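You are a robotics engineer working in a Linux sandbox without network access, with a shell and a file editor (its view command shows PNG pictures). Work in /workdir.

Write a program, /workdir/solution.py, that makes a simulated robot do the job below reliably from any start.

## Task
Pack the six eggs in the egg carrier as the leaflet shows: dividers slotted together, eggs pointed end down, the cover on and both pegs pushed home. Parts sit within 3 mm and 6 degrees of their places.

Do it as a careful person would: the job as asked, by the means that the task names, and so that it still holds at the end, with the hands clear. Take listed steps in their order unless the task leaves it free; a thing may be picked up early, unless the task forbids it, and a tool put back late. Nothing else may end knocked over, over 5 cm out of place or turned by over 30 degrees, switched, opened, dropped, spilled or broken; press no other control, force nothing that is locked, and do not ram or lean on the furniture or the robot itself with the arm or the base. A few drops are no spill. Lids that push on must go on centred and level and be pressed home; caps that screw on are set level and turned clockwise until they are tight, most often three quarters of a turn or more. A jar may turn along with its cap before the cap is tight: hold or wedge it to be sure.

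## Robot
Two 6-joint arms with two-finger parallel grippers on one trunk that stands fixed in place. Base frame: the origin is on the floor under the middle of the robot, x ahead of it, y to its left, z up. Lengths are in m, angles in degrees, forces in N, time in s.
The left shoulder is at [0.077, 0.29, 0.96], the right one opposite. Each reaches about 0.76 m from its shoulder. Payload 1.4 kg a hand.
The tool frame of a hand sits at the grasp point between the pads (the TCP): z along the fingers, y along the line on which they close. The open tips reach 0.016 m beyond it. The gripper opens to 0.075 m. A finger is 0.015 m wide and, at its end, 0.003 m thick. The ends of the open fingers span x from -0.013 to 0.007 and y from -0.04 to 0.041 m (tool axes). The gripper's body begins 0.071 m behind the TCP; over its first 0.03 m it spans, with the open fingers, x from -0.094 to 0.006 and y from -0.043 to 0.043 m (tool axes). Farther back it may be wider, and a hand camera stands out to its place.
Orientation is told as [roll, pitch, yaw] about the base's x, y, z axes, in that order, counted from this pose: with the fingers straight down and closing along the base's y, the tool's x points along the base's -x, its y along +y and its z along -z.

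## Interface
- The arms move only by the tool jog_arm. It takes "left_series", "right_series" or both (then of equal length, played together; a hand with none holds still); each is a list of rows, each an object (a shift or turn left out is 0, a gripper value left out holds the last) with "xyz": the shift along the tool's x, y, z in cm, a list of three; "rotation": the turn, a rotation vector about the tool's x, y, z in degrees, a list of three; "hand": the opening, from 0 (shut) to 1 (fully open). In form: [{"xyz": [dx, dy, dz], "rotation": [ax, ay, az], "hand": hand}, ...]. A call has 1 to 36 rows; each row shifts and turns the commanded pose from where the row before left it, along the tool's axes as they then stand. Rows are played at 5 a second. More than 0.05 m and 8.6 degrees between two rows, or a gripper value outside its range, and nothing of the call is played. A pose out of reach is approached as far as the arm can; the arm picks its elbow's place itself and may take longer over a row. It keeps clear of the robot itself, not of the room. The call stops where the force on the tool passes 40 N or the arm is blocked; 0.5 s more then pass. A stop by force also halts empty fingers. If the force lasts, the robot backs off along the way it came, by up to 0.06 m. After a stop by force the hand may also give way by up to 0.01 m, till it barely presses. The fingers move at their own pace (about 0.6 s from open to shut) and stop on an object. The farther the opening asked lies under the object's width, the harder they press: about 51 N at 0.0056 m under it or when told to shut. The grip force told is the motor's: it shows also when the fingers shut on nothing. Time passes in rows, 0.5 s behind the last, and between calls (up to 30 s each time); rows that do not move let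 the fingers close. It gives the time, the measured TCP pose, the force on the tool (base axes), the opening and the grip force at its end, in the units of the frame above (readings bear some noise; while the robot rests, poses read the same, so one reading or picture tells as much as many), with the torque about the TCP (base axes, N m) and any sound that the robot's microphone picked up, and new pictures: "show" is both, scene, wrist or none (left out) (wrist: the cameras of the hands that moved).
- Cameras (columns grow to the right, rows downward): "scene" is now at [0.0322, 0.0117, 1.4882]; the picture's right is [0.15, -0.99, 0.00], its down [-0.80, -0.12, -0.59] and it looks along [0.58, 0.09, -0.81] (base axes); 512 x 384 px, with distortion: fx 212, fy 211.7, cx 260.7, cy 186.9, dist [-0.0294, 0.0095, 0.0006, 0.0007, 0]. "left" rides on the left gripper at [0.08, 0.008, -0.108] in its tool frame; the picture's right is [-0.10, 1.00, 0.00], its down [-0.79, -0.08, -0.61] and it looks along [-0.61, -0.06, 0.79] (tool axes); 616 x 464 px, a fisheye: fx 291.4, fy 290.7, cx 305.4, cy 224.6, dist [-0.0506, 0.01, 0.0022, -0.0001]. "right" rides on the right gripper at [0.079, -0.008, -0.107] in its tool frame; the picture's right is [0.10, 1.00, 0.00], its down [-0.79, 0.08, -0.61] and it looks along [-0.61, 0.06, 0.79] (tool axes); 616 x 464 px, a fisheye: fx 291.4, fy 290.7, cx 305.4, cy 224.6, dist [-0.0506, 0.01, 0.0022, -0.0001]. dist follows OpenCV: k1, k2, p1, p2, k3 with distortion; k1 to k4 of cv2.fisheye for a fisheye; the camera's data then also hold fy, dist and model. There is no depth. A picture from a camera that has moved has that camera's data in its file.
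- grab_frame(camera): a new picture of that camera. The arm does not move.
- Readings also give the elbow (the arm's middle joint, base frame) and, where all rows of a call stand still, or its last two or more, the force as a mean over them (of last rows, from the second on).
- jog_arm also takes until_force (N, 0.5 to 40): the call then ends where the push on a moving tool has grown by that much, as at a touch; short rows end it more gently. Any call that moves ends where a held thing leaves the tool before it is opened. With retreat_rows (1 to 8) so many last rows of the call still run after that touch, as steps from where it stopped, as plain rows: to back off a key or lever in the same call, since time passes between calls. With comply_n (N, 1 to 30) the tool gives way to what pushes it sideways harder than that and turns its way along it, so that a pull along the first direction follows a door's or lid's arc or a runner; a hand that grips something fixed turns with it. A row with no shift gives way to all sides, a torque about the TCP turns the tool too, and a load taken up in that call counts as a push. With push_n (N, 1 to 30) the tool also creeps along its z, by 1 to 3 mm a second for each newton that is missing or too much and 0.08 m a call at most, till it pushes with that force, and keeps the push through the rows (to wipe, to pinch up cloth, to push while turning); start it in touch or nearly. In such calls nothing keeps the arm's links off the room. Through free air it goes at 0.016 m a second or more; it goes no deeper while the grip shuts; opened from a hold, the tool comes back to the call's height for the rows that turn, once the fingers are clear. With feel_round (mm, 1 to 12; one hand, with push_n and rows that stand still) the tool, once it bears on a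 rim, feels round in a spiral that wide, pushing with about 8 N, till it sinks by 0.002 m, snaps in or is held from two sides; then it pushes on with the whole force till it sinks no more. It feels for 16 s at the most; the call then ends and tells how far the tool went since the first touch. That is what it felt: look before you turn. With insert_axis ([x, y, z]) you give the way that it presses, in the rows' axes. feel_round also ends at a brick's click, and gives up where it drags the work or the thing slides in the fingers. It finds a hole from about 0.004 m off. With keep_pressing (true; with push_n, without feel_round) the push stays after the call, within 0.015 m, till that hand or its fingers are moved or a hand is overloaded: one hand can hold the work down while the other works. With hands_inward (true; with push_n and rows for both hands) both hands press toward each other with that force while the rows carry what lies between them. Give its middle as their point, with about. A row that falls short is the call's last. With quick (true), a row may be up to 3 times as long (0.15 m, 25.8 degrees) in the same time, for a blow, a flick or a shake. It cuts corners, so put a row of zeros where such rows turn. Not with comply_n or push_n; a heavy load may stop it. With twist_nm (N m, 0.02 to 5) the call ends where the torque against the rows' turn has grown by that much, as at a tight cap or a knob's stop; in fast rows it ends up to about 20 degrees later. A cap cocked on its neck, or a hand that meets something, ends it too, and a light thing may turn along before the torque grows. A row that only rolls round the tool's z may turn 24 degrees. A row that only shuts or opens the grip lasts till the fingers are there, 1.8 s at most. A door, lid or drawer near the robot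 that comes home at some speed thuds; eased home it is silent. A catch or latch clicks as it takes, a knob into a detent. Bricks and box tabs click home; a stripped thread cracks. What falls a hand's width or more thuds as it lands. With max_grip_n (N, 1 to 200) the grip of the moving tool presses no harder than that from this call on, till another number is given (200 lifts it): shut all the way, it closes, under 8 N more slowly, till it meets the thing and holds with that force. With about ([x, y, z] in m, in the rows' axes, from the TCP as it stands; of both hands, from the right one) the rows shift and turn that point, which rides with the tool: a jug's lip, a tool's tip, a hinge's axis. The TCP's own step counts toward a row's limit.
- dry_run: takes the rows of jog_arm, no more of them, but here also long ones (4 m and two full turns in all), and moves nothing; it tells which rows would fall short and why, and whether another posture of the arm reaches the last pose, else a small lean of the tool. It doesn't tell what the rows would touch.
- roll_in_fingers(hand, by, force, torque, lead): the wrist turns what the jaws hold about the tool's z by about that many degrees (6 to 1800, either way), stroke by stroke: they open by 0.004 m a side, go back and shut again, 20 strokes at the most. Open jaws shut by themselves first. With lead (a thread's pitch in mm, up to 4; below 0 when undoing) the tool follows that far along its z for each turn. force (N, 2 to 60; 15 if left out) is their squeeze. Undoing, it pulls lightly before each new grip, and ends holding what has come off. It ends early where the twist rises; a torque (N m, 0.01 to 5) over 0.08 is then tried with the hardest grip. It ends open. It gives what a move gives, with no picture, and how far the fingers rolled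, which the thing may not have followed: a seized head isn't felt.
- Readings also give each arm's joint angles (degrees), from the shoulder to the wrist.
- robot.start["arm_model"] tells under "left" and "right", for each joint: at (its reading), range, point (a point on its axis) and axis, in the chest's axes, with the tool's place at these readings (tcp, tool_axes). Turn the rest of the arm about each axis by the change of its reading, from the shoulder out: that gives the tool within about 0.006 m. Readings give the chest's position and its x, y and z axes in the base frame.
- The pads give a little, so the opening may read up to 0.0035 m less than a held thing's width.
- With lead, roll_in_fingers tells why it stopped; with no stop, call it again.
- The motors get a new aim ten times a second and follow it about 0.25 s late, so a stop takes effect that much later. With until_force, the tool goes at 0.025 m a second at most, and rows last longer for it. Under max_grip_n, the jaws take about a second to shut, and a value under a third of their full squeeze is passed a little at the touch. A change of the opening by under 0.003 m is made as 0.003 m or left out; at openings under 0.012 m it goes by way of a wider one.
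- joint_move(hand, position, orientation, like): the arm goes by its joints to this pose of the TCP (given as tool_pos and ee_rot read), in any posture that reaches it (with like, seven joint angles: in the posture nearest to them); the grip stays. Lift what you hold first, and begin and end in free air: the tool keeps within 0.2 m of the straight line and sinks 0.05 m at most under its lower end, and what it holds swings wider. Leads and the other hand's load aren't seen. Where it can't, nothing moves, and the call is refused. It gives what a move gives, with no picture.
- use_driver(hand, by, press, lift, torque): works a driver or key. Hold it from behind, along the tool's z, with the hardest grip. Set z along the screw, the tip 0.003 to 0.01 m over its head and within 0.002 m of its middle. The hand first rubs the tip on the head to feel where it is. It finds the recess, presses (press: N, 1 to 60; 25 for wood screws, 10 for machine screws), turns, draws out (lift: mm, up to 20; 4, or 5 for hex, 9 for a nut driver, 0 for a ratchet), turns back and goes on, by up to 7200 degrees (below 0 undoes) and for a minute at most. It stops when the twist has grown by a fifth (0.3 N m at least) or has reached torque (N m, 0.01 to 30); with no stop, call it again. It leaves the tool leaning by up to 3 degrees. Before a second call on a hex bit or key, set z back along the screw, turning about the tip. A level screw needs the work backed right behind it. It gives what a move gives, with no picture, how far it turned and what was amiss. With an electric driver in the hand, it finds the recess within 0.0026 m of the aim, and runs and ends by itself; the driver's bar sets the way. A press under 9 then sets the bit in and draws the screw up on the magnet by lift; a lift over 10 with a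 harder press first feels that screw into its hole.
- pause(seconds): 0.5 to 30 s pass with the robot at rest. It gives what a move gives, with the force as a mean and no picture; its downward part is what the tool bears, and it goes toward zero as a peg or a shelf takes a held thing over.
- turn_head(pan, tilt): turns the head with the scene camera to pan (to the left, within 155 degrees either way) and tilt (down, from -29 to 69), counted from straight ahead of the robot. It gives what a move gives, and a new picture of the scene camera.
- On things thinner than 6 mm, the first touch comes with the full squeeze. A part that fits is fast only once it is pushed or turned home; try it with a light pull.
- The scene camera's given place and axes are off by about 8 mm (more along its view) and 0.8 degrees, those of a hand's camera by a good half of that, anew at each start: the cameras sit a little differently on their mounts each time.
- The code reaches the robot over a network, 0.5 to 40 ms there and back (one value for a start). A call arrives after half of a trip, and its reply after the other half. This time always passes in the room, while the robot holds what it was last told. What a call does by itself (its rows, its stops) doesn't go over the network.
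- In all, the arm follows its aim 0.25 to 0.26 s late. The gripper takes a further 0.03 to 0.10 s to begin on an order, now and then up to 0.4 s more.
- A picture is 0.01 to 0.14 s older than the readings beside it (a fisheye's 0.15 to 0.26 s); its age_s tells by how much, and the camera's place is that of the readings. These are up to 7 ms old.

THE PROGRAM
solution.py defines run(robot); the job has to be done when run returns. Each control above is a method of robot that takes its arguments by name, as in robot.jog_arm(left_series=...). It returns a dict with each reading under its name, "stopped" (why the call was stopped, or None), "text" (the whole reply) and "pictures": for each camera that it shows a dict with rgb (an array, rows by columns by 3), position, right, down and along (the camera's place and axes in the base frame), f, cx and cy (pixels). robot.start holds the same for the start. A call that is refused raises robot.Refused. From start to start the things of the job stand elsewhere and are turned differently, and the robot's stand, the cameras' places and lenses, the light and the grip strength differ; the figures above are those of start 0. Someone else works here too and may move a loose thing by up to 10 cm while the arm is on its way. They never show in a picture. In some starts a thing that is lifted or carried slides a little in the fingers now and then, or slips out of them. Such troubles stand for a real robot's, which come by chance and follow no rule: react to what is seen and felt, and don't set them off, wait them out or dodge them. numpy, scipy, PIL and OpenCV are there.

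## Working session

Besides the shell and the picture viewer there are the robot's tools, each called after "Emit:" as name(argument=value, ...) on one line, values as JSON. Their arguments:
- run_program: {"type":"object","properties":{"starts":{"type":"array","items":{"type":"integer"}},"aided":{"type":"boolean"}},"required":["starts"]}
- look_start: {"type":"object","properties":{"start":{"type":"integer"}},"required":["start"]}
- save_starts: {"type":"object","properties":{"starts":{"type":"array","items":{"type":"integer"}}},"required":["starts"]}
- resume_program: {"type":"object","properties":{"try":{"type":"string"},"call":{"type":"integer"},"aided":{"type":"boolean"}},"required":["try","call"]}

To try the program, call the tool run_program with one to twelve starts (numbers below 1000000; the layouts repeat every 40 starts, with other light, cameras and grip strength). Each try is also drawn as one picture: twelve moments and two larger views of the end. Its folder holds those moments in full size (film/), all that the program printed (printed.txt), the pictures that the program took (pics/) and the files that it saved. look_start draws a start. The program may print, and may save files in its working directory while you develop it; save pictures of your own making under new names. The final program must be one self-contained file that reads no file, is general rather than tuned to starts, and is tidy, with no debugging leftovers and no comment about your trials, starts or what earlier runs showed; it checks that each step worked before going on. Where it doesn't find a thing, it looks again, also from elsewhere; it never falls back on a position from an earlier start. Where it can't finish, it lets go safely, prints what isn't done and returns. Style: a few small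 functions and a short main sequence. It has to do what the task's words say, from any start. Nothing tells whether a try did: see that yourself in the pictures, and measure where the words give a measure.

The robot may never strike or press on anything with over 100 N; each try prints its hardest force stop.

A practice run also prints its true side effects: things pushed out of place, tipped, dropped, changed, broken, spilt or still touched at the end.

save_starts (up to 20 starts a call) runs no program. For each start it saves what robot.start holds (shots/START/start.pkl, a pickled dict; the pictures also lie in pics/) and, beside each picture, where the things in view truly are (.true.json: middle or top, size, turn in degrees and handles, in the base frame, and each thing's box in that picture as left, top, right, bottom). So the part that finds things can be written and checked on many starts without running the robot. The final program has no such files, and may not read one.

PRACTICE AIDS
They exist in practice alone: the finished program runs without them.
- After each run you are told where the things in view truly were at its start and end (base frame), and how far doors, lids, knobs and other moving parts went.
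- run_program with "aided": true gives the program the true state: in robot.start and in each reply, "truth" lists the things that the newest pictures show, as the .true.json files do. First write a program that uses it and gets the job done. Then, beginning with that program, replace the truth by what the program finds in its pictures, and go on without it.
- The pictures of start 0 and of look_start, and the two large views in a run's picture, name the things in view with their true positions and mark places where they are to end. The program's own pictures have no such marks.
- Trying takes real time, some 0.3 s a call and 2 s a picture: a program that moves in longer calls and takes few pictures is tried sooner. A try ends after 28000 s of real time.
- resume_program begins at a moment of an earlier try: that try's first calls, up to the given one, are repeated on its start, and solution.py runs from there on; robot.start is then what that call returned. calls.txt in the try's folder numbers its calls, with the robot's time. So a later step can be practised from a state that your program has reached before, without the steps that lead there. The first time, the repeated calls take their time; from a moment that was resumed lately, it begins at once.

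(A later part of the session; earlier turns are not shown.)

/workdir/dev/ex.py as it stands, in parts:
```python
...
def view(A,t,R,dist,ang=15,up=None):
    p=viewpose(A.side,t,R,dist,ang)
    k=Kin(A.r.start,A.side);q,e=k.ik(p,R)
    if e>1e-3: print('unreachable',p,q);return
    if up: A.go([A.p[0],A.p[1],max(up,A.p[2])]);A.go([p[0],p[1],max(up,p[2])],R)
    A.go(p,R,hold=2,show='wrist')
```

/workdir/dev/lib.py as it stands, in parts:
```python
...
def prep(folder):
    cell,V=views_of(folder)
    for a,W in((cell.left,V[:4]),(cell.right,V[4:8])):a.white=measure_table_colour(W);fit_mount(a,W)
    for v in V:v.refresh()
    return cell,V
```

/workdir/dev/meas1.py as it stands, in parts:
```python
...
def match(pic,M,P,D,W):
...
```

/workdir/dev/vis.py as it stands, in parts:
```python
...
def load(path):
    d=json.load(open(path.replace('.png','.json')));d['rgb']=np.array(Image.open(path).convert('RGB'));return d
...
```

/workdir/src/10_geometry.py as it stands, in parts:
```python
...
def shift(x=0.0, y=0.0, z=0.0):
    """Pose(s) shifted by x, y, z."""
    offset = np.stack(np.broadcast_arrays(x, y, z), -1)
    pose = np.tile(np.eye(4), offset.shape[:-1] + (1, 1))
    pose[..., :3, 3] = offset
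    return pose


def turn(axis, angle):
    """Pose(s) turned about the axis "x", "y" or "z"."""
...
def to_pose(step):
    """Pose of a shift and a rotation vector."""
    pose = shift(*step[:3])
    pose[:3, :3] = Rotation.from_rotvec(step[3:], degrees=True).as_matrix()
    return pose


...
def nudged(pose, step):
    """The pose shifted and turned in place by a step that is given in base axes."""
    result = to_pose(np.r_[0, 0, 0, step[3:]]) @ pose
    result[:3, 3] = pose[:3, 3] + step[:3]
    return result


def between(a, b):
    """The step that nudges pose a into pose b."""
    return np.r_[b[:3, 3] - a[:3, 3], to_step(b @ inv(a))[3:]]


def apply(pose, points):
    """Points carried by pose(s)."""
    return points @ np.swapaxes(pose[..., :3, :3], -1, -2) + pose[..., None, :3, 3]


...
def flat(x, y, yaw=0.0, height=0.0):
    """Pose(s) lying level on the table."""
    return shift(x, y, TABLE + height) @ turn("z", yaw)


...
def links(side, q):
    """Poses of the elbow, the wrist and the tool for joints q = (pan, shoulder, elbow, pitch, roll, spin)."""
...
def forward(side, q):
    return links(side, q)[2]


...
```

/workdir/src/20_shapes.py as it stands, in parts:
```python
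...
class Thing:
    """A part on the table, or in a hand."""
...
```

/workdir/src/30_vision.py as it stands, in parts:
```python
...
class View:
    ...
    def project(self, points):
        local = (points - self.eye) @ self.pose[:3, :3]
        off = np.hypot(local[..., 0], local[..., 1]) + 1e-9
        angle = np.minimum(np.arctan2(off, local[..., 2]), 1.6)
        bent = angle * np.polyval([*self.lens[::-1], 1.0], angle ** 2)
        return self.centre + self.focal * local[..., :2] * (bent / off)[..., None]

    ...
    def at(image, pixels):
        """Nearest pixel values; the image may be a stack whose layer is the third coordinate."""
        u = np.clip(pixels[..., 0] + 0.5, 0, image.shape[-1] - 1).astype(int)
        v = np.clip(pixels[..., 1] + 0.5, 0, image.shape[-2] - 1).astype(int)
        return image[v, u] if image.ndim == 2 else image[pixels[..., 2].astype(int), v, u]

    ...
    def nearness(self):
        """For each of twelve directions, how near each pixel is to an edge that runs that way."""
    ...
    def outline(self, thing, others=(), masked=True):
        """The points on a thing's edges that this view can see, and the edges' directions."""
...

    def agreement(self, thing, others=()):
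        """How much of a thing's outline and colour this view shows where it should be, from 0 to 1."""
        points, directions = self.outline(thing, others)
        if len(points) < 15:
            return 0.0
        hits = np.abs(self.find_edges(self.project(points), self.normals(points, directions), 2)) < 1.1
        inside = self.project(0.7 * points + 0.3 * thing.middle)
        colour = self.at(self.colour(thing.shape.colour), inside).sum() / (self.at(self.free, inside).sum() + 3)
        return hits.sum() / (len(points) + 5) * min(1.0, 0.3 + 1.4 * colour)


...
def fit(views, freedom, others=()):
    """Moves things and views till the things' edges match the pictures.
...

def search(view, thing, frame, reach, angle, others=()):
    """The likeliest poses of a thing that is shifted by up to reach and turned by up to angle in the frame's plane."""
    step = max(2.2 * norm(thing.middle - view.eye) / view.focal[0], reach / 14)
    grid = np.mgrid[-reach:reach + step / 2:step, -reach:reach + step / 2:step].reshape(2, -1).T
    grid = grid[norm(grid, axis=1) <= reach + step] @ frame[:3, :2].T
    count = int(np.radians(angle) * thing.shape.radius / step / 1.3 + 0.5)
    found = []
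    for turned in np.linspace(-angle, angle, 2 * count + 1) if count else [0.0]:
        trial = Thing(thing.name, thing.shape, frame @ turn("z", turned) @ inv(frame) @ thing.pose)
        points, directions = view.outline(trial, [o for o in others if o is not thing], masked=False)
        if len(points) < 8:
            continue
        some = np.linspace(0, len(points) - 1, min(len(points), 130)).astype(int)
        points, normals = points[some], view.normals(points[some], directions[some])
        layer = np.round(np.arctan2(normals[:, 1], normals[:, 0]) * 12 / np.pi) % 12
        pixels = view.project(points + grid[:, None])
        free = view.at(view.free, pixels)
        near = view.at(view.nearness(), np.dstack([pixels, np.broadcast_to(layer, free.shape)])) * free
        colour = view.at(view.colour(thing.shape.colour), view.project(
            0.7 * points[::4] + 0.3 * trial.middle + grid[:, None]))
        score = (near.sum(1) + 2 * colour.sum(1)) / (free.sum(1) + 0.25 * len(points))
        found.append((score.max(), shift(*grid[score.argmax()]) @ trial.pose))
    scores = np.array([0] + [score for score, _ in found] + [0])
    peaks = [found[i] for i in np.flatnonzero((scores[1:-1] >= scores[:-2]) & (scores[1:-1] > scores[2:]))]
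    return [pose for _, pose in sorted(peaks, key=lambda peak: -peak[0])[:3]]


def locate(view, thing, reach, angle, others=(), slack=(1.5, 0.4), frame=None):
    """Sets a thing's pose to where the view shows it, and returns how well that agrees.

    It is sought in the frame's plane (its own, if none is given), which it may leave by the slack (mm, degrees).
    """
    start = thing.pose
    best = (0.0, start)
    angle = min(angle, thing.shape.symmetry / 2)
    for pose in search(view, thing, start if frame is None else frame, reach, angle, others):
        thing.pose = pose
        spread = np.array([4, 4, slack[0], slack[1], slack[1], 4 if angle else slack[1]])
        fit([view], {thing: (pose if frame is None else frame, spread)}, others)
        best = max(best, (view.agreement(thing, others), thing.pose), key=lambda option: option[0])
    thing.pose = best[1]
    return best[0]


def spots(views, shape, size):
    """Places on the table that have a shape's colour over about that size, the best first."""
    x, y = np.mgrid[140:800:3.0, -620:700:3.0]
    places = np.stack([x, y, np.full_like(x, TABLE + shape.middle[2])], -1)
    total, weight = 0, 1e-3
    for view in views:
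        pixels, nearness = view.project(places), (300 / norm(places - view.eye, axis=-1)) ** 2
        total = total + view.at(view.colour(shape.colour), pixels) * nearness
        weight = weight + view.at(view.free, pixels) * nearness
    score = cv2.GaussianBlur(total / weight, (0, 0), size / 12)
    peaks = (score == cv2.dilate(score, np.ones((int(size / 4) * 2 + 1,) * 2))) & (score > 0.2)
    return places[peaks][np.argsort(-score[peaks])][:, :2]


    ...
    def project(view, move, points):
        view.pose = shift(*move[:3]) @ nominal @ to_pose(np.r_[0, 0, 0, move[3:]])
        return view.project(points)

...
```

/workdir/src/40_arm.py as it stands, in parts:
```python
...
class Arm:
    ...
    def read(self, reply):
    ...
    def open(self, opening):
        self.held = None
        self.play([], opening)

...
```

```bash
cd /workdir && cat src/50_cell.py src/60_survey.py dev/lib.py dev/rec.py dev/col_survey.py solution.py dev/t3.py
```

```text
# ---------------------------------------------------------------- looking and planning

def aimed(yaw, pitch, roll=0.0):
    """Tool orientation(s): fingers down, the camera behind them seen along the yaw, then pitched forward."""
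    return turn("z", yaw) @ turn("y", -np.asarray(pitch)) @ turn("x", roll) @ DOWN


def options(*ranges):
    """Every combination of the ranges' values, as one array for each range."""
    return np.array(list(product(*ranges)), float).T


def level(pose, height=0.0):
    """The pose set level at a height over the table, with its place and heading kept."""
    return flat(pose[0, 3], pose[1, 3], heading(pose), height)


class Cell:
    """The two arms and all that is known to stand on the table."""

    def __init__(self, robot):
        self.robot, self.things = robot, []
        self.left, self.right = Arm(robot, "left"), Arm(robot, "right")

    def other(self, arm):
        return self.right if arm is self.left else self.left

    def add(self, name, shape, pose):
        self.things.append(Thing(name, shape, pose))
        return self.things[-1]

    def look(self, arm):
        reply = self.robot.pause(seconds=0.5)
        self.left.read(reply)
        self.right.read(reply)
        return View(arm, self.robot.grab_frame(camera=arm.side)["pictures"][arm.side], self.other(arm))

    def gap(self, arm, tools, width, ignore=(), load=False):
        """The clearance of the hand (and of its load) at each tool pose, up to 40 mm."""
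        parts = [finger(FINGER, width, 1), finger(FINGER, width, -1), *HOUSINGS]
        if load and arm.held:
            parts.append(apply(arm.grip, arm.held.shape.points[::len(arm.held.shape.points) // 60]))
        points = apply(tools, np.concatenate(parts))
        gaps = np.minimum(points[..., 2] - TABLE, 40)
        for thing in self.things:
            if thing is not arm.held and thing not in ignore:
                near = norm(points - thing.middle, axis=-1) < thing.shape.radius + 70
                gaps[near] = np.minimum(gaps[near], thing.distance(points[near]))
        mine, radii = arm.spheres(tools)
        theirs = self.other(arm).spheres(self.other(arm).tool)[0]
        apart = norm(mine[..., None, :] - theirs, axis=-1) - radii[:, None] - radii
        trunk = np.maximum(mine[..., :7, 0] - 70, np.abs(mine[..., :7, 1]) - 400) - radii[:7]
        return np.minimum(gaps.min(-1), np.minimum(apart.min((-1, -2)), trunk.min(-1)))

    def cost(self, arm, tools, width, ignore=(), rise=0.0):
        """How awkward and how cramped each tool pose is, along with the pose that much higher."""
        costs = np.zeros(len(tools))
        for poses in [tools, shift(z=rise) @ tools][:2 if rise else 1]:
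            costs += arm.strain(poses)
            able = costs < 1000
            if able.any():
                costs[able] += 12 / np.maximum(self.gap(arm, poses[able], width, ignore) - 0.5, 0.01)
        return costs

    def travel(self, arm, goal, opening=None):
        """Takes the tool to the goal by the lowest way that is clear."""
        start, best = arm.tool, None
        width = max(arm.width, opening or 0)
        for height in (0, 120, 160, 200, 250):
            ends = [[shift(z=up) @ pose for up in np.linspace(0, max(TABLE + height - pose[2, 3], 0), 4)]
                    for pose in (start, goal)]
            nodes = np.clip(inverse(arm.side, np.array(ends[0] + ends[1][::-1]))[0] - arm.offsets, *LIMITS)
            path = evenly(arm.side, nodes + arm.offsets, 26 if arm.held else 36)
            tools = forward(arm.side, path)
            gaps = self.gap(arm, tools, width, load=True)
            away = np.minimum(*(norm(tools[:, :2, 3] - pose[:2, 3], axis=1) for pose in (start, goal)))
            margin = (gaps - np.minimum(0.5 * away + min(gaps[0], gaps[-1], 20) - 2, 25)).min()
            if best is None or margin > best[0]:
                best = margin, path
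            if margin >= 0:
                break
        if best[0] < -20:
            raise Failed(f"no clear way for the {arm.side} arm")
        arm.play(list(best[1][1:]), opening)

    def park(self, arm):
        self.travel(arm, flat(260, 420 if arm is self.left else -320, 0, 250) @ aimed(0, 10))

    def watch(self, arm, target, azimuth=None, elevation=65, distance=270, opening=None):
        """Aims a hand's camera at a point, from as near the wished direction and distance as it can."""
        azimuth = bearing(arm, target) if azimuth is None else azimuth
        yaw, up, far = options(azimuth + np.arange(-90, 91, 15), range(25, 91, 8), distance + np.arange(-30, 121, 30))
        tools = shift(*target) @ aimed(yaw, 90 - up) @ shift(z=-far) @ turn("y", 15.0) @ shift(*-arm.mount[:3, 3])
        costs = self.cost(arm, tools, 75) + 300 / np.maximum(self.gap(arm, tools, 75) - 15, 0.01)
        costs += ((yaw - azimuth) / 25) ** 2 + ((up - elevation) / 12) ** 2 + ((far - distance) / 50) ** 2
        if costs.min() >= 1000:
            raise Failed(f"the {arm.side} camera cannot be aimed there")
        self.travel(arm, tools[costs.argmin()], opening)


def bearing(arm, point):
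    x, y = np.asarray(point)[:2] - SHOULDER[arm.side][:2]
    return np.degrees(np.arctan2(y, x))


def evenly(side, nodes, step):
    """Joint angles along the nodes, in rows of at most about that step that start and end gently."""
    fine = np.concatenate([np.linspace(a, b, 12, endpoint=False) for a, b in zip(nodes, nodes[1:])] + [nodes[-1:]])
    tools = forward(side, fine)
    ways = np.array([between(a, b) for a, b in zip(tools, tools[1:])])
    length = np.r_[0, np.cumsum(np.maximum(norm(ways[:, :3], axis=1) / step, norm(ways[:, 3:], axis=1) / 6.5) + 1e-9)]
    ticks = np.linspace(0, 1, int(1.25 * length[-1]) + 3)
    eased = length[-1] * (ticks - 0.1 * np.sin(2 * np.pi * ticks))
    return np.stack([np.interp(eased, length, column) for column in fine.T], 1)


# ---------------------------------------------------------------- finding the parts

# Where the cameras go to see the whole table: x, y, height, yaw and pitch of the tool, and the opening.
LOOKOUTS = {
    "left": [(290, 420, 260, 0, 12, 75), (370, 400, 250, 0, 30, 20), (400, 160, 260, -10, 32, 45),
             (290, 130, 260, -10, 12, 20)],
    "right": [(280, -130, 260, 0, 10, 75), (400, -110, 260, 5, 34, 20), (400, -310, 250, 0, 34, 45),
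              (290, -320, 260, 0, 12, 20)],
}


def scan(cell, arm, turned=0.0):
    """Pictures of an arm's half of the table."""
    cell.park(cell.other(arm))
    views = []
    for x, y, height, yaw, pitch, opening in LOOKOUTS[arm.side]:
        cell.travel(arm, flat(x, y, 0, height) @ aimed(yaw + turned, pitch), opening)
        views.append(cell.look(arm))
    return views


def sightings(views, thing, others, reach, slack, count=2):
    """The thing's pose and its agreement in each of the views that see most of it, the best first."""
    def share(view):
        points = apply(thing.pose, thing.shape.points)
        return view.at(view.free, view.project(points)).mean() ** 3 / norm(thing.middle - view.eye)

    found, guess = [], thing.pose
    for view in sorted(views, key=share, reverse=True)[:count]:
        thing.pose = guess
        found.append((locate(view, thing, reach, 180, others, slack), thing.pose, view))
    thing.pose = guess
    return sorted(found, key=lambda option: -option[0])


def discover(views, name, shape, count, others=(), slack=(2.5, 0.7), least=0.55):
    """Up to so many things of a shape that the views show, and that are not among the others."""
    found = []
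    size = min(1.2 * shape.radius, 130)
    for x, y in spots(views, shape, size)[:count + 5]:
        thing = Thing(name, shape, flat(x, y))
        if any(other.shape is not TRAY and other.distance(thing.middle[None])[0] < 3 for other in others):
            continue
        seen = sightings(views, thing, others, 0.45 * size, slack)
        thing.pose = seen[0][1]
        if seen[0][0] > least:
            found.append((seen[0][0], thing))
        if sum(score > 0.8 for score, _ in found) >= count:
            break
    chosen = []
    for _, thing in sorted(found, key=lambda option: -option[0]):
        if all(other.distance(thing.middle[None])[0] > 3 for other in chosen):
            chosen.append(thing)
    return chosen[:count]


def calibrate(cell, carrier, views):
    """Finds both arms' joint offsets from pictures of the carrier."""
    seen, arms = [], [cell.left, cell.right]
    for arm in arms:
        cell.park(cell.other(arm))
        for azimuth, elevation in ((-65, 80), (0, 50), (65, 80), (30, 55), (0, 85)):
            cell.watch(arm, carrier.middle, bearing(arm, carrier.middle) + azimuth, elevation, 250, 20)
            views = views + [cell.look(arm)]
    for view in views:
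        trial = Thing(carrier.name, CARRIER, carrier.pose)
        if view.at(view.free, view.project(apply(trial.pose, CARRIER.points))).mean() < 0.6:
            continue
        locate(view, trial, 45, 12, slack=(10, 3))
        if locate(view, trial, 5, 2, slack=(5, 2)) > 0.7:
            seen.append((view, inv(view.pose) @ trial.pose))
    if min(sum(view.arm is arm for view, _ in seen) for arm in arms) < 3:
        return False
    carrier.pose, misfits = fit_offsets(arms, seen)
    return np.percentile(misfits, 80) < 5
import glob,pickle,time,json,sys,os
from PIL import Image
exec(''.join(open(f).read() for f in sorted(glob.glob('/workdir/src/*.py'))),globals())
np.set_printoptions(precision=2,suppress=True,linewidth=200)
class Fake:
    def __init__(s,start):s.start=start
def draw(view,things,others=(),sc=1.5,crop=(0,0,616,350),text=''):
    im=cv2.resize(view.rgb,None,fx=sc,fy=sc,interpolation=cv2.INTER_CUBIC)
    im=255*np.clip(im/(view.arm.white.mean()*1.45 if view.arm.white is not None else 255),0,1)**.8
    im*=cv2.resize(view.free,(im.shape[1],im.shape[0]),interpolation=0)[...,None]*.25+.75;im=im.astype(np.uint8);allp=[]
    for t in things:
        P,D=view.outline(t,others)
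        if len(P)==0:continue
        uv=view.project(P);o=view.find_edges(uv,view.normals(P,D),2);allp.append(uv)
        for (u,v),e in zip(uv,o):cv2.circle(im,(int((u+.5)*sc*4-2),int((v+.5)*sc*4-2)),4,(0,255,0) if abs(e)<1.1 else (0,120,255),-1,cv2.LINE_AA,2)
    if crop is None:
        c=allp[0].mean(0);crop=(c[0]-75,c[1]-55,c[0]+75,c[1]+55)
    im=np.ascontiguousarray(im[max(0,int(crop[1]*sc)):int(crop[3]*sc),max(0,int(crop[0]*sc)):int(crop[2]*sc)][::-1,::-1])
    cv2.putText(im,text,(3,14),0,.45,(255,255,0));return im
def sheet(ims,cols,out='/workdir/pics/m.png'):
    h=max(i.shape[0] for i in ims);w=max(i.shape[1] for i in ims)
    W=np.zeros((h*((len(ims)+cols-1)//cols),w*cols,3),np.uint8)
    for i,m in enumerate(ims): W[(i//cols)*h:(i//cols)*h+m.shape[0],(i%cols)*w:(i%cols)*w+m.shape[1]]=m
    Image.fromarray(W).save(out)
from rec import *
from truth import things as truth
def views_of(folder):
    """All views of a recorded run, without re-running the program."""
    r=Replay(folder);cell=Cell(r);V=[]
    while r.n<len(r.log):
        n,k,d=r.log[r.n];d=getattr(r,n)(**k)
        if 'left_width' in d:cell.left.read(d);cell.right.read(d)
        for c,p in d['pictures'].items():
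            a=getattr(cell,c);V.append(View(a,p,cell.other(a)));V[-1].n=r.n
    return cell,V
def prep(folder):
    cell,V=views_of(folder)
    for a,W in((cell.left,V[:4]),(cell.right,V[4:8])):a.white=measure_table_colour(W);fit_mount(a,W)
    for v in V:v.refresh()
    return cell,V
"""Recording / replaying robot for development."""
import pickle,os,glob,json,numpy as np
from PIL import Image
class Recorder:
    def __init__(s,robot):
        s.robot=robot;s.start=robot.start;s.Refused=robot.Refused;s.log=[]
    def __getattr__(s,name):
        def call(**kw):
            r=getattr(s.robot,name)(**kw)
            d={k:v for k,v in r.items() if k not in('pictures','text')}
            d['pictures']={c:{k:v for k,v in p.items() if k!='rgb'} for c,p in (r.get('pictures') or {}).items()}
            s.log.append((name,kw,d));return r
        return call
    def save(s):
        st={k:v for k,v in s.start.items() if k!='pictures'}
        pickle.dump((st,s.log),open('rec.pkl','wb'))
class Ended(BaseException):pass
class Replay:
    class Refused(Exception):pass
    def __init__(s,folder):
        s.folder=folder;s.start,s.log=pickle.load(open(folder+'/rec.pkl','rb'));s.n=0
        s.files=sorted(f for f in glob.glob(folder+'/pics/*.png') if not os.path.basename(f).startswith('000'))
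        s.files.sort(key=lambda f:int(os.path.basename(f).split('_')[0]));s.k=0
    def __getattr__(s,name):
        def call(**kw):
            if s.n>=len(s.log):raise Ended('log ended')
            n,k,d=s.log[s.n]
            if n!=name or set(k)!=set(kw):raise Ended(f'diverged at {s.n}: {n} {list(k)} vs {name} {list(kw)}')
            s.n+=1;d=dict(d);d['pictures']={c:dict(p) for c,p in d['pictures'].items()}
            for c,p in d['pictures'].items():
                p['rgb']=np.array(Image.open(s.files[s.k]).convert('RGB'));s.k+=1
            return d
        return call
from lib import *
from rec import *
def main(robot):
    cell=Cell(robot)
    L=scan(cell,cell.left);R=scan(cell,cell.right)
    for a,V in((cell.left,L),(cell.right,R)):
        a.white=measure_table_colour(V);m=a.mount;fit_mount(a,V);print(a.white,between(m,a.mount))
        for v in V:v.refresh()
    t=time.time();c=discover(L+R,'carrier',CARRIER,1,slack=(10,3))[0];print(between(flat(0,0),c.pose),time.time()-t)
    cell.things.append(c)
    print(calibrate(cell,c,L+R),between(flat(0,0),c.pose),cell.left.offsets,cell.right.offsets)
    for v in L+R:v.refresh()
    return cell,L,R
import sys;sys.path.insert(0,'/workdir/dev')
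def run(robot):
    import col_survey,rec
    r=rec.Recorder(robot)
    try:col_survey.main(r)
    finally:r.save()
from lib import *
ims=[]
for s in(34,21,38):
    cell,V=prep(f'/workdir/runs/008_start{s}');t=truth(s)['egg carrier'][0];C=flat(*np.array(t['centre'][:2])*1000,t['yaw'])
    print(s,C[:2,3],spots(V[:8],CARRIER,130)[:8].tolist())
    for v in (V[2],V[3],V[4],V[5]) if s!=38 else V[8::3]:
        c=Thing('c',CARRIER,C);a=locate(v,c,58,180,slack=(10,3));b=locate(v,c,5,2,slack=(5,2));print(round(a,2),round(b,2),between(C,c.pose))
        ims.append(draw(v,[c],sc=.75,text='%d %.2f'%(s,b)))
sheet(ims,4)
```

```bash
cd /workdir && cat dev/truth.py && ls runs runs/008_start0 runs/008_start0/pics | head -80 && python3 -c "
import json,glob
f=glob.glob('shots/0/pics/*scene*.true.json')[0];d=json.load(open(f));print(json.dumps(d)[:3500])"
```

```text
import json
def things(s):
    th={}
    for c in ['scene','left','right']:
        for t in json.load(open(f'/workdir/shots/{s%40}/pics/000_{c}.true.json'))['things']: th[(t['name'],tuple(t['centre']))]=t
    by={}
    for t in th.values():by.setdefault(t['name'],[]).append(t)
    return by
runs:
002_start1
004_start14
005_start22
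006_start27
007_start2
008_start0
008_start14
008_start16
008_start21
008_start34
008_start38

runs/008_start0:
calls.txt
film
film.png
pics
printed.txt
rec.pkl
solution.py

runs/008_start0/pics:
000_left.json
000_left.png
000_right.json
000_right.png
000_scene.json
000_scene.png
005_left.json
005_left.png
008_left.json
008_left.png
012_left.json
012_left.png
015_left.json
015_left.png
020_right.json
020_right.png
024_right.json
024_right.png
027_right.json
027_right.png
031_right.json
031_right.png
037_left.json
037_left.png
041_left.json
041_left.png
045_left.json
045_left.png
049_left.json
049_left.png
052_left.json
052_left.png
058_right.json
058_right.png
061_right.json
061_right.png
065_right.json
065_right.png
068_right.json
068_right.png
072_right.json
072_right.png
{"time_s": 0.0, "things": [{"name": "egg carrier", "centre": [0.507, 0.103, 0.791], "size": [0.206, 0.14, 0.102], "yaw": 50.0, "tilt": 0, "foot_top_z": [0.74, 0.842], "box": [241, 168, 291, 226]}, {"name": "long divider", "centre": [0.56, 0.39, 0.76], "size": [0.184, 0.003, 0.024], "yaw": -90.0, "tilt": 0, "foot_top_z": [0.748, 0.771], "box": [176, 176, 213, 183]}, {"name": "short divider", "centre": [0.61, 0.39, 0.76], "size": [0.122, 0.003, 0.024], "yaw": -90.0, "tilt": 0, "foot_top_z": [0.748, 0.771], "box": [189, 168, 214, 174]}, {"name": "short divider", "centre": [0.66, 0.39, 0.76], "size": [0.122, 0.003, 0.024], "yaw": -90.0, "tilt": 0, "foot_top_z": [0.748, 0.771]}, {"name": "brown egg", "centre": [0.397, -0.125, 0.774], "size": [0.043, 0.043, 0.056], "yaw": -90.0, "tilt": 0, "foot_top_z": [0.746, 0.802], "box": [312, 220, 325, 232]}, {"name": "brown egg", "centre": [0.472, -0.125, 0.774], "size": [0.043, 0.043, 0.056], "yaw": -90.0, "tilt": 0, "foot_top_z": [0.746, 0.802], "box": [312, 202, 324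, 214]}, {"name": "brown egg", "centre": [0.397, -0.2, 0.774], "size": [0.043, 0.043, 0.056], "yaw": -90.0, "tilt": 0, "foot_top_z": [0.746, 0.802], "box": [333, 222, 346, 235]}, {"name": "brown egg", "centre": [0.472, -0.2, 0.774], "size": [0.043, 0.043, 0.056], "yaw": -90.0, "tilt": 0, "foot_top_z": [0.746, 0.802]}, {"name": "brown egg", "centre": [0.397, -0.275, 0.774], "size": [0.043, 0.043, 0.056], "yaw": -90.0, "tilt": 0, "foot_top_z": [0.746, 0.802], "box": [355, 225, 369, 237]}, {"name": "brown egg", "centre": [0.472, -0.275, 0.774], "size": [0.043, 0.043, 0.056], "yaw": -90.0, "tilt": 0, "foot_top_z": [0.746, 0.802], "box": [352, 207, 365, 219]}, {"name": "carrier cover", "centre": [0.416, 0.412, 0.768], "size": [0.252, 0.14, 0.056], "yaw": -94.0, "tilt": 0, "foot_top_z": [0.74, 0.796], "box": [141, 186, 210, 230]}, {"name": "locking peg", "centre": [0.74, -0.022, 0.75], "size": [0.05, 0.014, 0.02], "yaw": -47.0, "tilt": 0, "foot_top_z": [0.74, 0.76], "box": [288, 155, 299, 163]}, {"name": "locking peg", "centre": [0.579, -0.261, 0.75], "size": [0.05, 0.014, 0.02], "yaw": -110.0, "tilt": 0, "foot_top_z": [0.74, 0.76]}]}
```

View /workdir/start0/pics/000_scene.png

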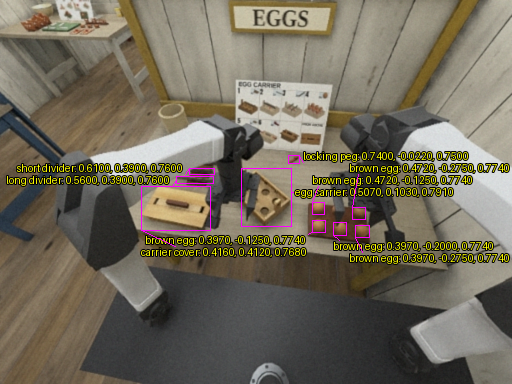

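View /workdir/pics/m.png

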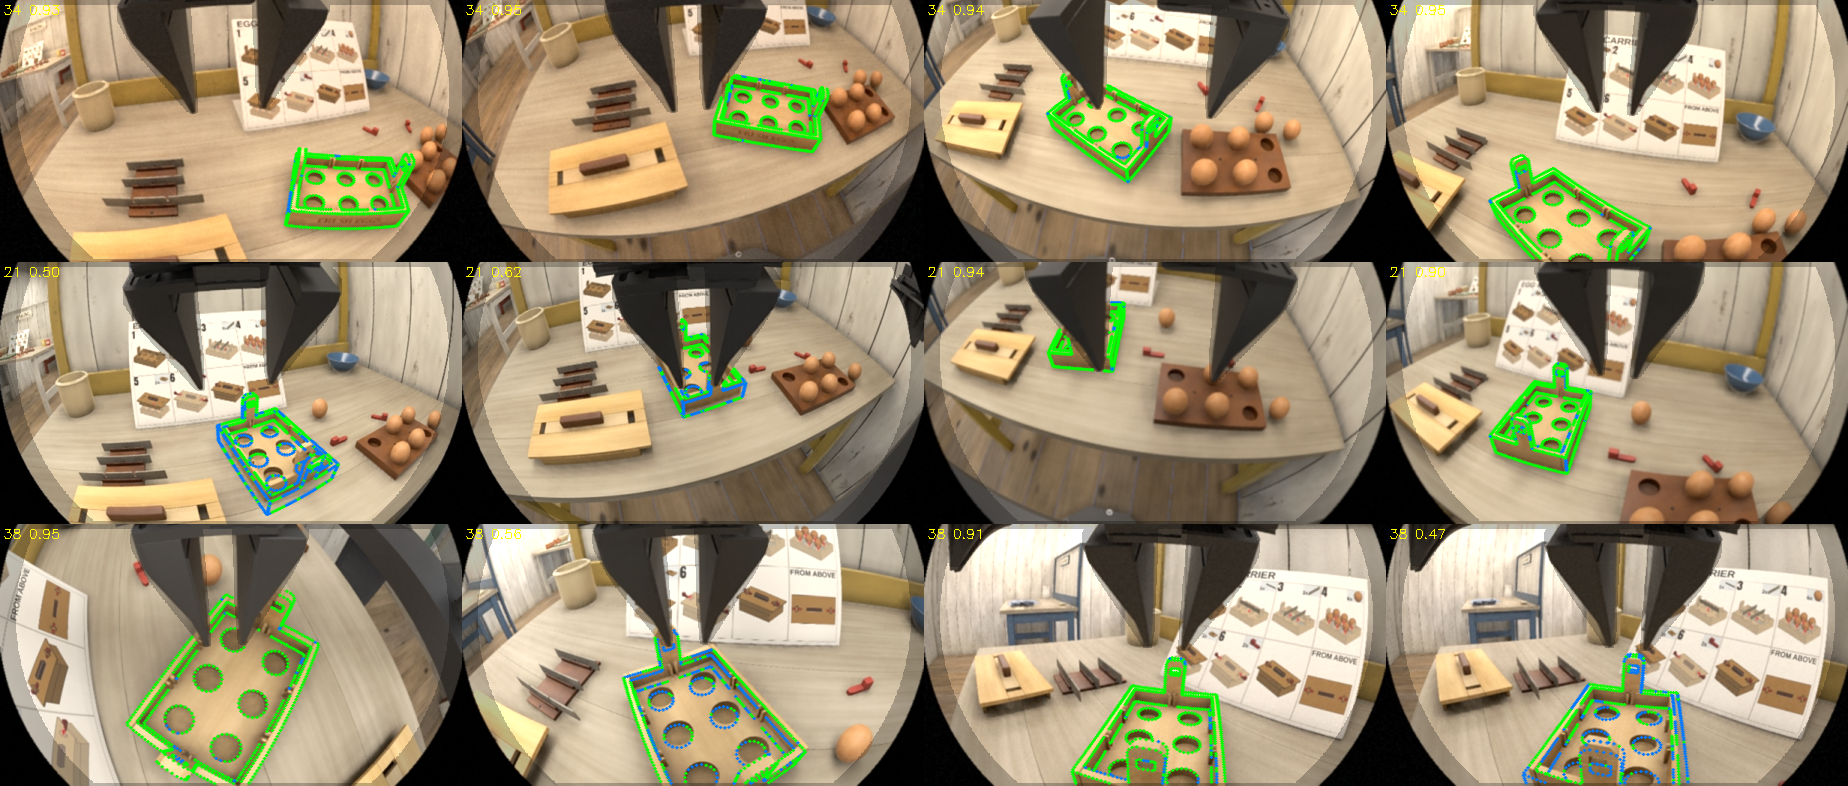

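```bash
cd /workdir && python3 - <<'E'
import re
p='src/30_vision.py';s=open(p).read()
old=s[s.index('def locate('):s.index('def spots(')]
new='''def locate(view, thing, reach, angle, others=(), slack=(1.5, 0.4), frame=None):
    """Sets a thing's pose to where the view shows it, and returns how well that agrees.

    It is sought in the frame's plane (its own, if none is given), which it may leave by the slack (mm, degrees).
    """
    start = thing.pose
    best = (0.0, start)
    angle = min(angle, thing.shape.symmetry / 2)
    spread = np.array([4, 4, slack[0], slack[1], slack[1], 4 if angle else slack[1]])
    for pose in search(view, thing, start if frame is None else frame, reach, angle, others):
        thing.pose = pose
        if slack[1] > 1.5:
            shake(view, thing, slack, others)
        fit([view], {thing: (thing.pose if frame is None else frame, spread)}, others)
        best = max(best, (view.agreement(thing, others), thing.pose), key=lambda option: option[0])
        if best[0] > 0.9:
            break
    thing.pose = best[1]
    return best[0]


'''
s=s.replace(old,new)
old=s[s.index('def search('):s.index('def locate(')]
new='''def search(view, thing, frame, reach, angle, others=()):
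    """The likeliest poses of a thing that is shifted by up to reach and turned by up to angle in the frame's plane."""
    step = max(2.2 * norm(thing.middle - view.eye) / view.focal[0], reach / 16)
    grid = np.mgrid[-reach:reach + step / 2:step, -reach:reach + step / 2:step].reshape(2, -1).T
    moves = shift(*(grid[norm(grid, axis=1) <= reach + step] @ frame[:3, :2].T).T)
    count = int(np.radians(angle) * thing.shape.radius / step / 1.3 + 0.5)
    found = []
    for turned in np.linspace(-angle, angle, 2 * count + 1) if count else [0.0]:
        trial = Thing(thing.name, thing.shape, frame @ turn("z", turned) @ inv(frame) @ thing.pose)
        score = view.match(trial, moves, [other for other in others if other is not thing])
        found.append((score.max(), moves[score.argmax()] @ trial.pose))
    scores = np.array([0] + [score for score, _ in found] + [0])
    peaks = [found[i] for i in np.flatnonzero((scores[1:-1] >= scores[:-2]) & (scores[1:-1] > scores[2:]))]
    return [pose for _, pose in sorted(peaks, key=lambda peak: -peak[0])[:3]]


def shake(view, thing, slack, others=()):
    """Improves a rough pose by trying many small changes of its distance, place and tilt."""
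    random = np.random.default_rng(0)
    for scale in (1, 1, 0.7, 0.5, 0.3):
        ray = (thing.middle - view.eye) / norm(thing.middle - view.eye)
        draws = random.normal(size=(1500, 7)) * scale * (np.arange(1500) > 0)[:, None]
        moves = shift(*(thing.middle + 3 * draws[:, :3] + 1.5 * slack[0] * draws[:, 6:] * ray).T)
        moves[:, :3, :3] = Rotation.from_rotvec(0.8 * slack[1] * draws[:, 3:6], degrees=True).as_matrix()
        moves = moves @ shift(*-thing.middle)
        thing.pose = moves[view.match(thing, moves, others).argmax()] @ thing.pose


'''
s=s.replace(old,new)
s=s.replace('''    def agreement(self''','''    def match(self, thing, moves, others=()):
        """A quick score for a thing's edges and colour after each of many small moves."""
        points, directions = self.outline(thing, others, masked=False)
        if len(points) < 8:
            return np.zeros(len(moves))
        some = np.linspace(0, len(points) - 1, min(len(points), 130)).astype(int)
        points, normals = points[some], self.normals(points[some], directions[some])
        layer = np.round(np.arctan2(normals[:, 1], normals[:, 0]) * 12 / np.pi) % 12
        pixels = self.project(apply(moves, points))
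        free = self.at(self.free, pixels)
        near = self.at(self.nearness(), np.dstack([pixels, np.broadcast_to(layer, free.shape)])) * free
        inside = self.project(apply(moves, 0.7 * points[::4] + 0.3 * thing.middle))
        colour = self.at(self.colour(thing.shape.colour), inside)
        return (near.sum(1) + 2 * colour.sum(1)) / (free.sum(1) + 0.25 * len(points))

    def agreement(self''')
open(p,'w').write(s)
E
cat > dev/t4.py <<'E'
from lib import *
out={}
for s in(0,14,16,21,34,38):
    cell,V=prep(f'/workdir/runs/008_start{s}');t=truth(s)['egg carrier'][0];C=flat(*np.array(t['centre'][:2])*1000,t['yaw'])
    r=[];t0=time.time();S=[]
    for v in V:
        c=Thing('c',CARRIER,C)
        sh=v.at(v.free,v.project(apply(C,CARRIER.points))).mean()
        if sh<.55:continue
        a=locate(v,c,50,12,slack=(10,3));b=locate(v,c,5,2,slack=(5,1.5));r.append('%.2f/%.2f'%(a,b))
        if b>.75:S.append((v.arm.side,v.joints,v.arm.mount,inv(v.pose)@c.pose,b))
    print(s,' '.join(r),round(time.time()-t0,1));out[s]=(C,S)
pickle.dump(out,open('/tmp/sight.pkl','wb'))
E
cd dev && python3 t4.py
```

```text
0 0.90/0.89 0.90/0.90 0.90/0.90 0.91/0.91 0.82/0.81 0.90/0.90 0.89/0.90 0.89/0.89 0.94/0.94 0.91/0.91 0.93/0.93 0.86/0.86 0.94/0.94 0.91/0.90 0.91/0.92 0.93/0.93 0.92/0.91 0.93/0.93 5.2
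14 0.91/0.92 0.94/0.94 0.96/0.96 0.91/0.90 0.91/0.92 0.95/0.95 0.68/0.68 0.94/0.94 0.88/0.88 0.87/0.88 0.95/0.95 0.94/0.94 0.95/0.95 0.89/0.89 0.97/0.97 0.91/0.91 0.91/0.91 5.1
16 0.98/0.98 0.94/0.94 0.94/0.94 0.92/0.93 0.90/0.90 0.93/0.93 0.85/0.85 0.88/0.88 0.92/0.92 0.89/0.88 0.88/0.88 0.91/0.91 0.93/0.93 0.90/0.90 0.93/0.93 0.93/0.93 0.90/0.91 5.3
21 0.92/0.92 0.94/0.94 0.94/0.94 0.91/0.91 0.90/0.90 0.87/0.88 1.7
34 0.89/0.89 0.89/0.89 0.93/0.93 0.94/0.95 0.94/0.94 0.95/0.95 0.96/0.96 0.94/0.94 2.5
38 0.94/0.94 0.93/0.93 0.96/0.96 0.95/0.95 0.95/0.95 0.94/0.94 0.90/0.91 0.95/0.95 0.94/0.94 0.94/0.94 0.92/0.92 0.95/0.95 0.93/0.93 0.91/0.91 0.91/0.92 0.91/0.91 0.89/0.89 5.0
```

```bash
cd /workdir/dev && cat > an4.py <<'E'
from lib import *
D=pickle.load(open('/tmp/sight.pkl','rb'));D={s:d for s,d in D.items() if s in(0,14,16,38)}
def levers(side,q):
    a,b,c=links(side,q);pan=np.radians(q[0]);u=np.array([np.cos(pan),np.sin(pan)])
    sh=SHOULDER[side][:2]@u+20;e=a[:2,3]@u;w=b[:2,3]@u;com=apply(c,np.array([[-30,0,-100.]]))[0]
    h=com[:2]@u
    # roll axis lever
    lat=(com[:2]-SHOULDER[side][:2])@np.array([-u[1],u[0]])
    return np.array([e-sh,w-e,h-w,lat])/100
def model(side,q,off,p,mode):
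    L=levers(side,q);d=np.zeros(6)
    if mode>=1:
        d[1]=p[0]*L[0]+p[1]*L[1]+p[2]*L[2];d[2]=p[3]*L[1]+p[4]*L[2];d[3]=p[5]*L[2];d[4]=p[6]*L[3]
    return forward(side,q+off+d)
def solve(mode,usetruth,mountfree):
    keys=list(D)
    def res(x,det=False):
        R=[];P=[]
        p=x[:7]
        for i,s in enumerate(keys):
            y=x[7+27*i:7+27*(i+1)];C,S=D[s];Cp=nudged(C,np.r_[y[0],y[1],0,0,0,y[2]])
            for side,q,M,seen,b in S:
                k=0 if side=='left' else 1
                M2=M@to_pose(y[15+6*k:21+6*k]*mountfree)
                R.append(between(model(side,q,y[3+6*k:9+6*k],p,mode),Cp@inv(seen)@inv(M2)))
            P+=[y[:3]/(0.3 if usetruth else 100),y[3:15]/3,y[15:27]/np.tile([1,1,1,.4,.4,.4],2)]
        R=np.array(R)
        if det:return R
        return np.r_[(R/(1,1,1,.25,.25,.25)).ravel(),np.concatenate(P),p/5]
    x=least_squares(res,np.zeros(7+27*len(keys)),loss='soft_l1',f_scale=1.5,max_nfev=8).x
    R=res(x,True);print('mode',mode,'truth',usetruth,'mount',mountfree,'rms',np.sqrt((R**2).mean(0)),'p',x[:7])
    for i,s in enumerate(keys):print('  ',s,x[7+27*i:7+27*i+15],x[7+27*i+15:7+27*i+27] if mountfree else '')
    return x
for a in((0,0,0),(0,1,0),(1,1,0),(1,0,0),(1,1,1)):solve(*a)
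E
time python3 an4.py
```

```text
mode 0 truth 0 mount 0 rms [2.25 2.06 2.54 0.27 0.36 0.19] p [0. 0. 0. 0. 0. 0. 0.]
   0 [ 0.36  1.57  0.49  0.16  0.61 -1.38  2.02  0.46  0.47  0.62  0.15 -0.66  0.12 -0.71  4.8 ] 
   14 [-0.24  1.55 -0.09 -0.53  0.52 -1.21  1.75  2.09 -1.08  0.61  0.32 -0.23 -0.15 -1.08  0.23] 
   16 [ 3.75 -1.36  0.11  0.02 -1.03  0.71 -1.31 -0.43  1.33 -0.52  1.18 -1.79  2.16 -0.56 -0.42] 
   38 [-3.72  5.12  1.32  1.2   3.11 -3.66  5.88 -0.64 -0.89  0.89 -0.67  0.69 -1.74  0.22 -1.23] 
mode 0 truth 1 mount 0 rms [2.82 2.42 2.79 0.28 0.38 0.19] p [0. 0. 0. 0. 0. 0. 0.]
   0 [ 0.04  0.28  0.47 -0.    0.7  -1.55  2.14  0.48  0.64  0.53 -0.15 -0.22  0.02 -0.75  4.93] 
   14 [-0.06  0.32 -0.18 -0.69  0.62 -1.33  1.75  2.12 -0.97  0.51  0.16  0.02 -0.2  -1.08  0.24] 
   16 [ 1.15 -0.21  0.21  0.06 -1.63  1.28 -1.22 -0.42  1.4  -0.23  0.89 -1.33  2.   -0.66 -0.58] 
   38 [-0.8   0.91  0.92  0.7   3.31 -4.37  6.21 -0.7  -0.77  0.44 -0.71  0.53 -1.38  0.28 -1.21] 
mode 1 truth 1 mount 0 rms [1.66 2.82 2.65 0.3  0.39 0.19] p [ 0.22  0.06 -0.25 -0.46  1.1  -0.11  0.76]
   0 [-0.1   0.22  0.43 -0.03  0.26 -0.57  2.1   0.51  0.64  0.52 -0.74  0.73 -0.16 -0.71  4.88] 
   14 [-0.05  0.34 -0.14 -0.69  0.43 -0.57  1.93  2.16 -0.96  0.5  -0.25  0.77 -0.07 -1.01  0.29] 
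   16 [ 1.01 -0.34  0.22  0.05 -1.78  2.08 -1.18 -0.42  1.42 -0.26  0.2  -0.21  1.75 -0.61 -0.54] 
   38 [-0.76  0.98  1.01  0.72  3.25 -3.97  5.64 -0.38 -0.75  0.41 -1.35  1.46 -1.66  0.33 -1.07] 
mode 1 truth 0 mount 0 rms [2.21 2.31 2.22 0.28 0.27 0.19] p [ 0.24  0.05 -0.21 -0.45  0.85  0.17  0.73]
   0 [-0.46  0.76  0.61  0.01  0.2  -0.49  2.04  0.53  0.76  0.57 -0.69  0.65 -0.23 -0.7   5.02] 
   14 [-0.27  1.12 -0.09 -0.64  0.35 -0.51  1.91  2.25 -0.96  0.57 -0.15  0.57 -0.07 -1.01  0.28] 
   16 [ 2.38 -1.22  0.14 -0.02 -1.51  1.69 -1.15 -0.43  1.41 -0.42  0.26 -0.3   1.67 -0.58 -0.47] 
   38 [-2.39  2.9   1.33  0.93  2.72 -2.97  5.8  -0.7  -0.59  0.57 -1.14  1.11 -1.64  0.42 -0.98] 
mode 1 truth 1 mount 1 rms [2.29 2.32 2.39 0.34 0.3  0.19] p [ 0.23  0.08 -0.17 -0.39  0.52  0.36  0.17]
   0 [-0.05  0.19  0.29 -0.01  0.11 -0.46  1.77  0.56  0.39  0.44 -0.58  0.38 -0.13 -0.61  4.04] [-0.1   0.31 -0.06  0.19 -0.09 -0.12 -0.61 -0.24 -0.6  -0.03  0.33 -0.69]
   14 [-0.04  0.32 -0.13 -0.57  0.19 -0.36  1.63  2.12 -0.74  0.45 -0.19  0.55 -0.08 -1.07  0.15] [-0.11  0.51  0.02  0.07 -0.24  0.24  0.21 -0.2  -0.29 -0.12  0.15 -0.14]
   16 [ 1.04 -0.27  0.2  -0.02 -1.37  1.45 -0.88 -0.3   1.11 -0.25  0.17 -0.21  1.47 -0.57 -0.5 ] [-0.05 -0.88 -0.78 -0.34  0.13 -0.35  0.08  0.19 -0.25  0.12 -0.08  0.01]
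   38 [-1.25  0.61  1.01  0.68  2.57 -2.33  4.84 -0.63 -0.49  0.51 -0.84  0.8  -0.97  0.18 -0.86] [ 0.06  1.62  0.7   0.96 -0.15  0.15  0.09 -0.67 -1.37 -1.03 -0.13  0.27]
real	1m4.118s
user	1m7.224s
sys	0m0.048s
```

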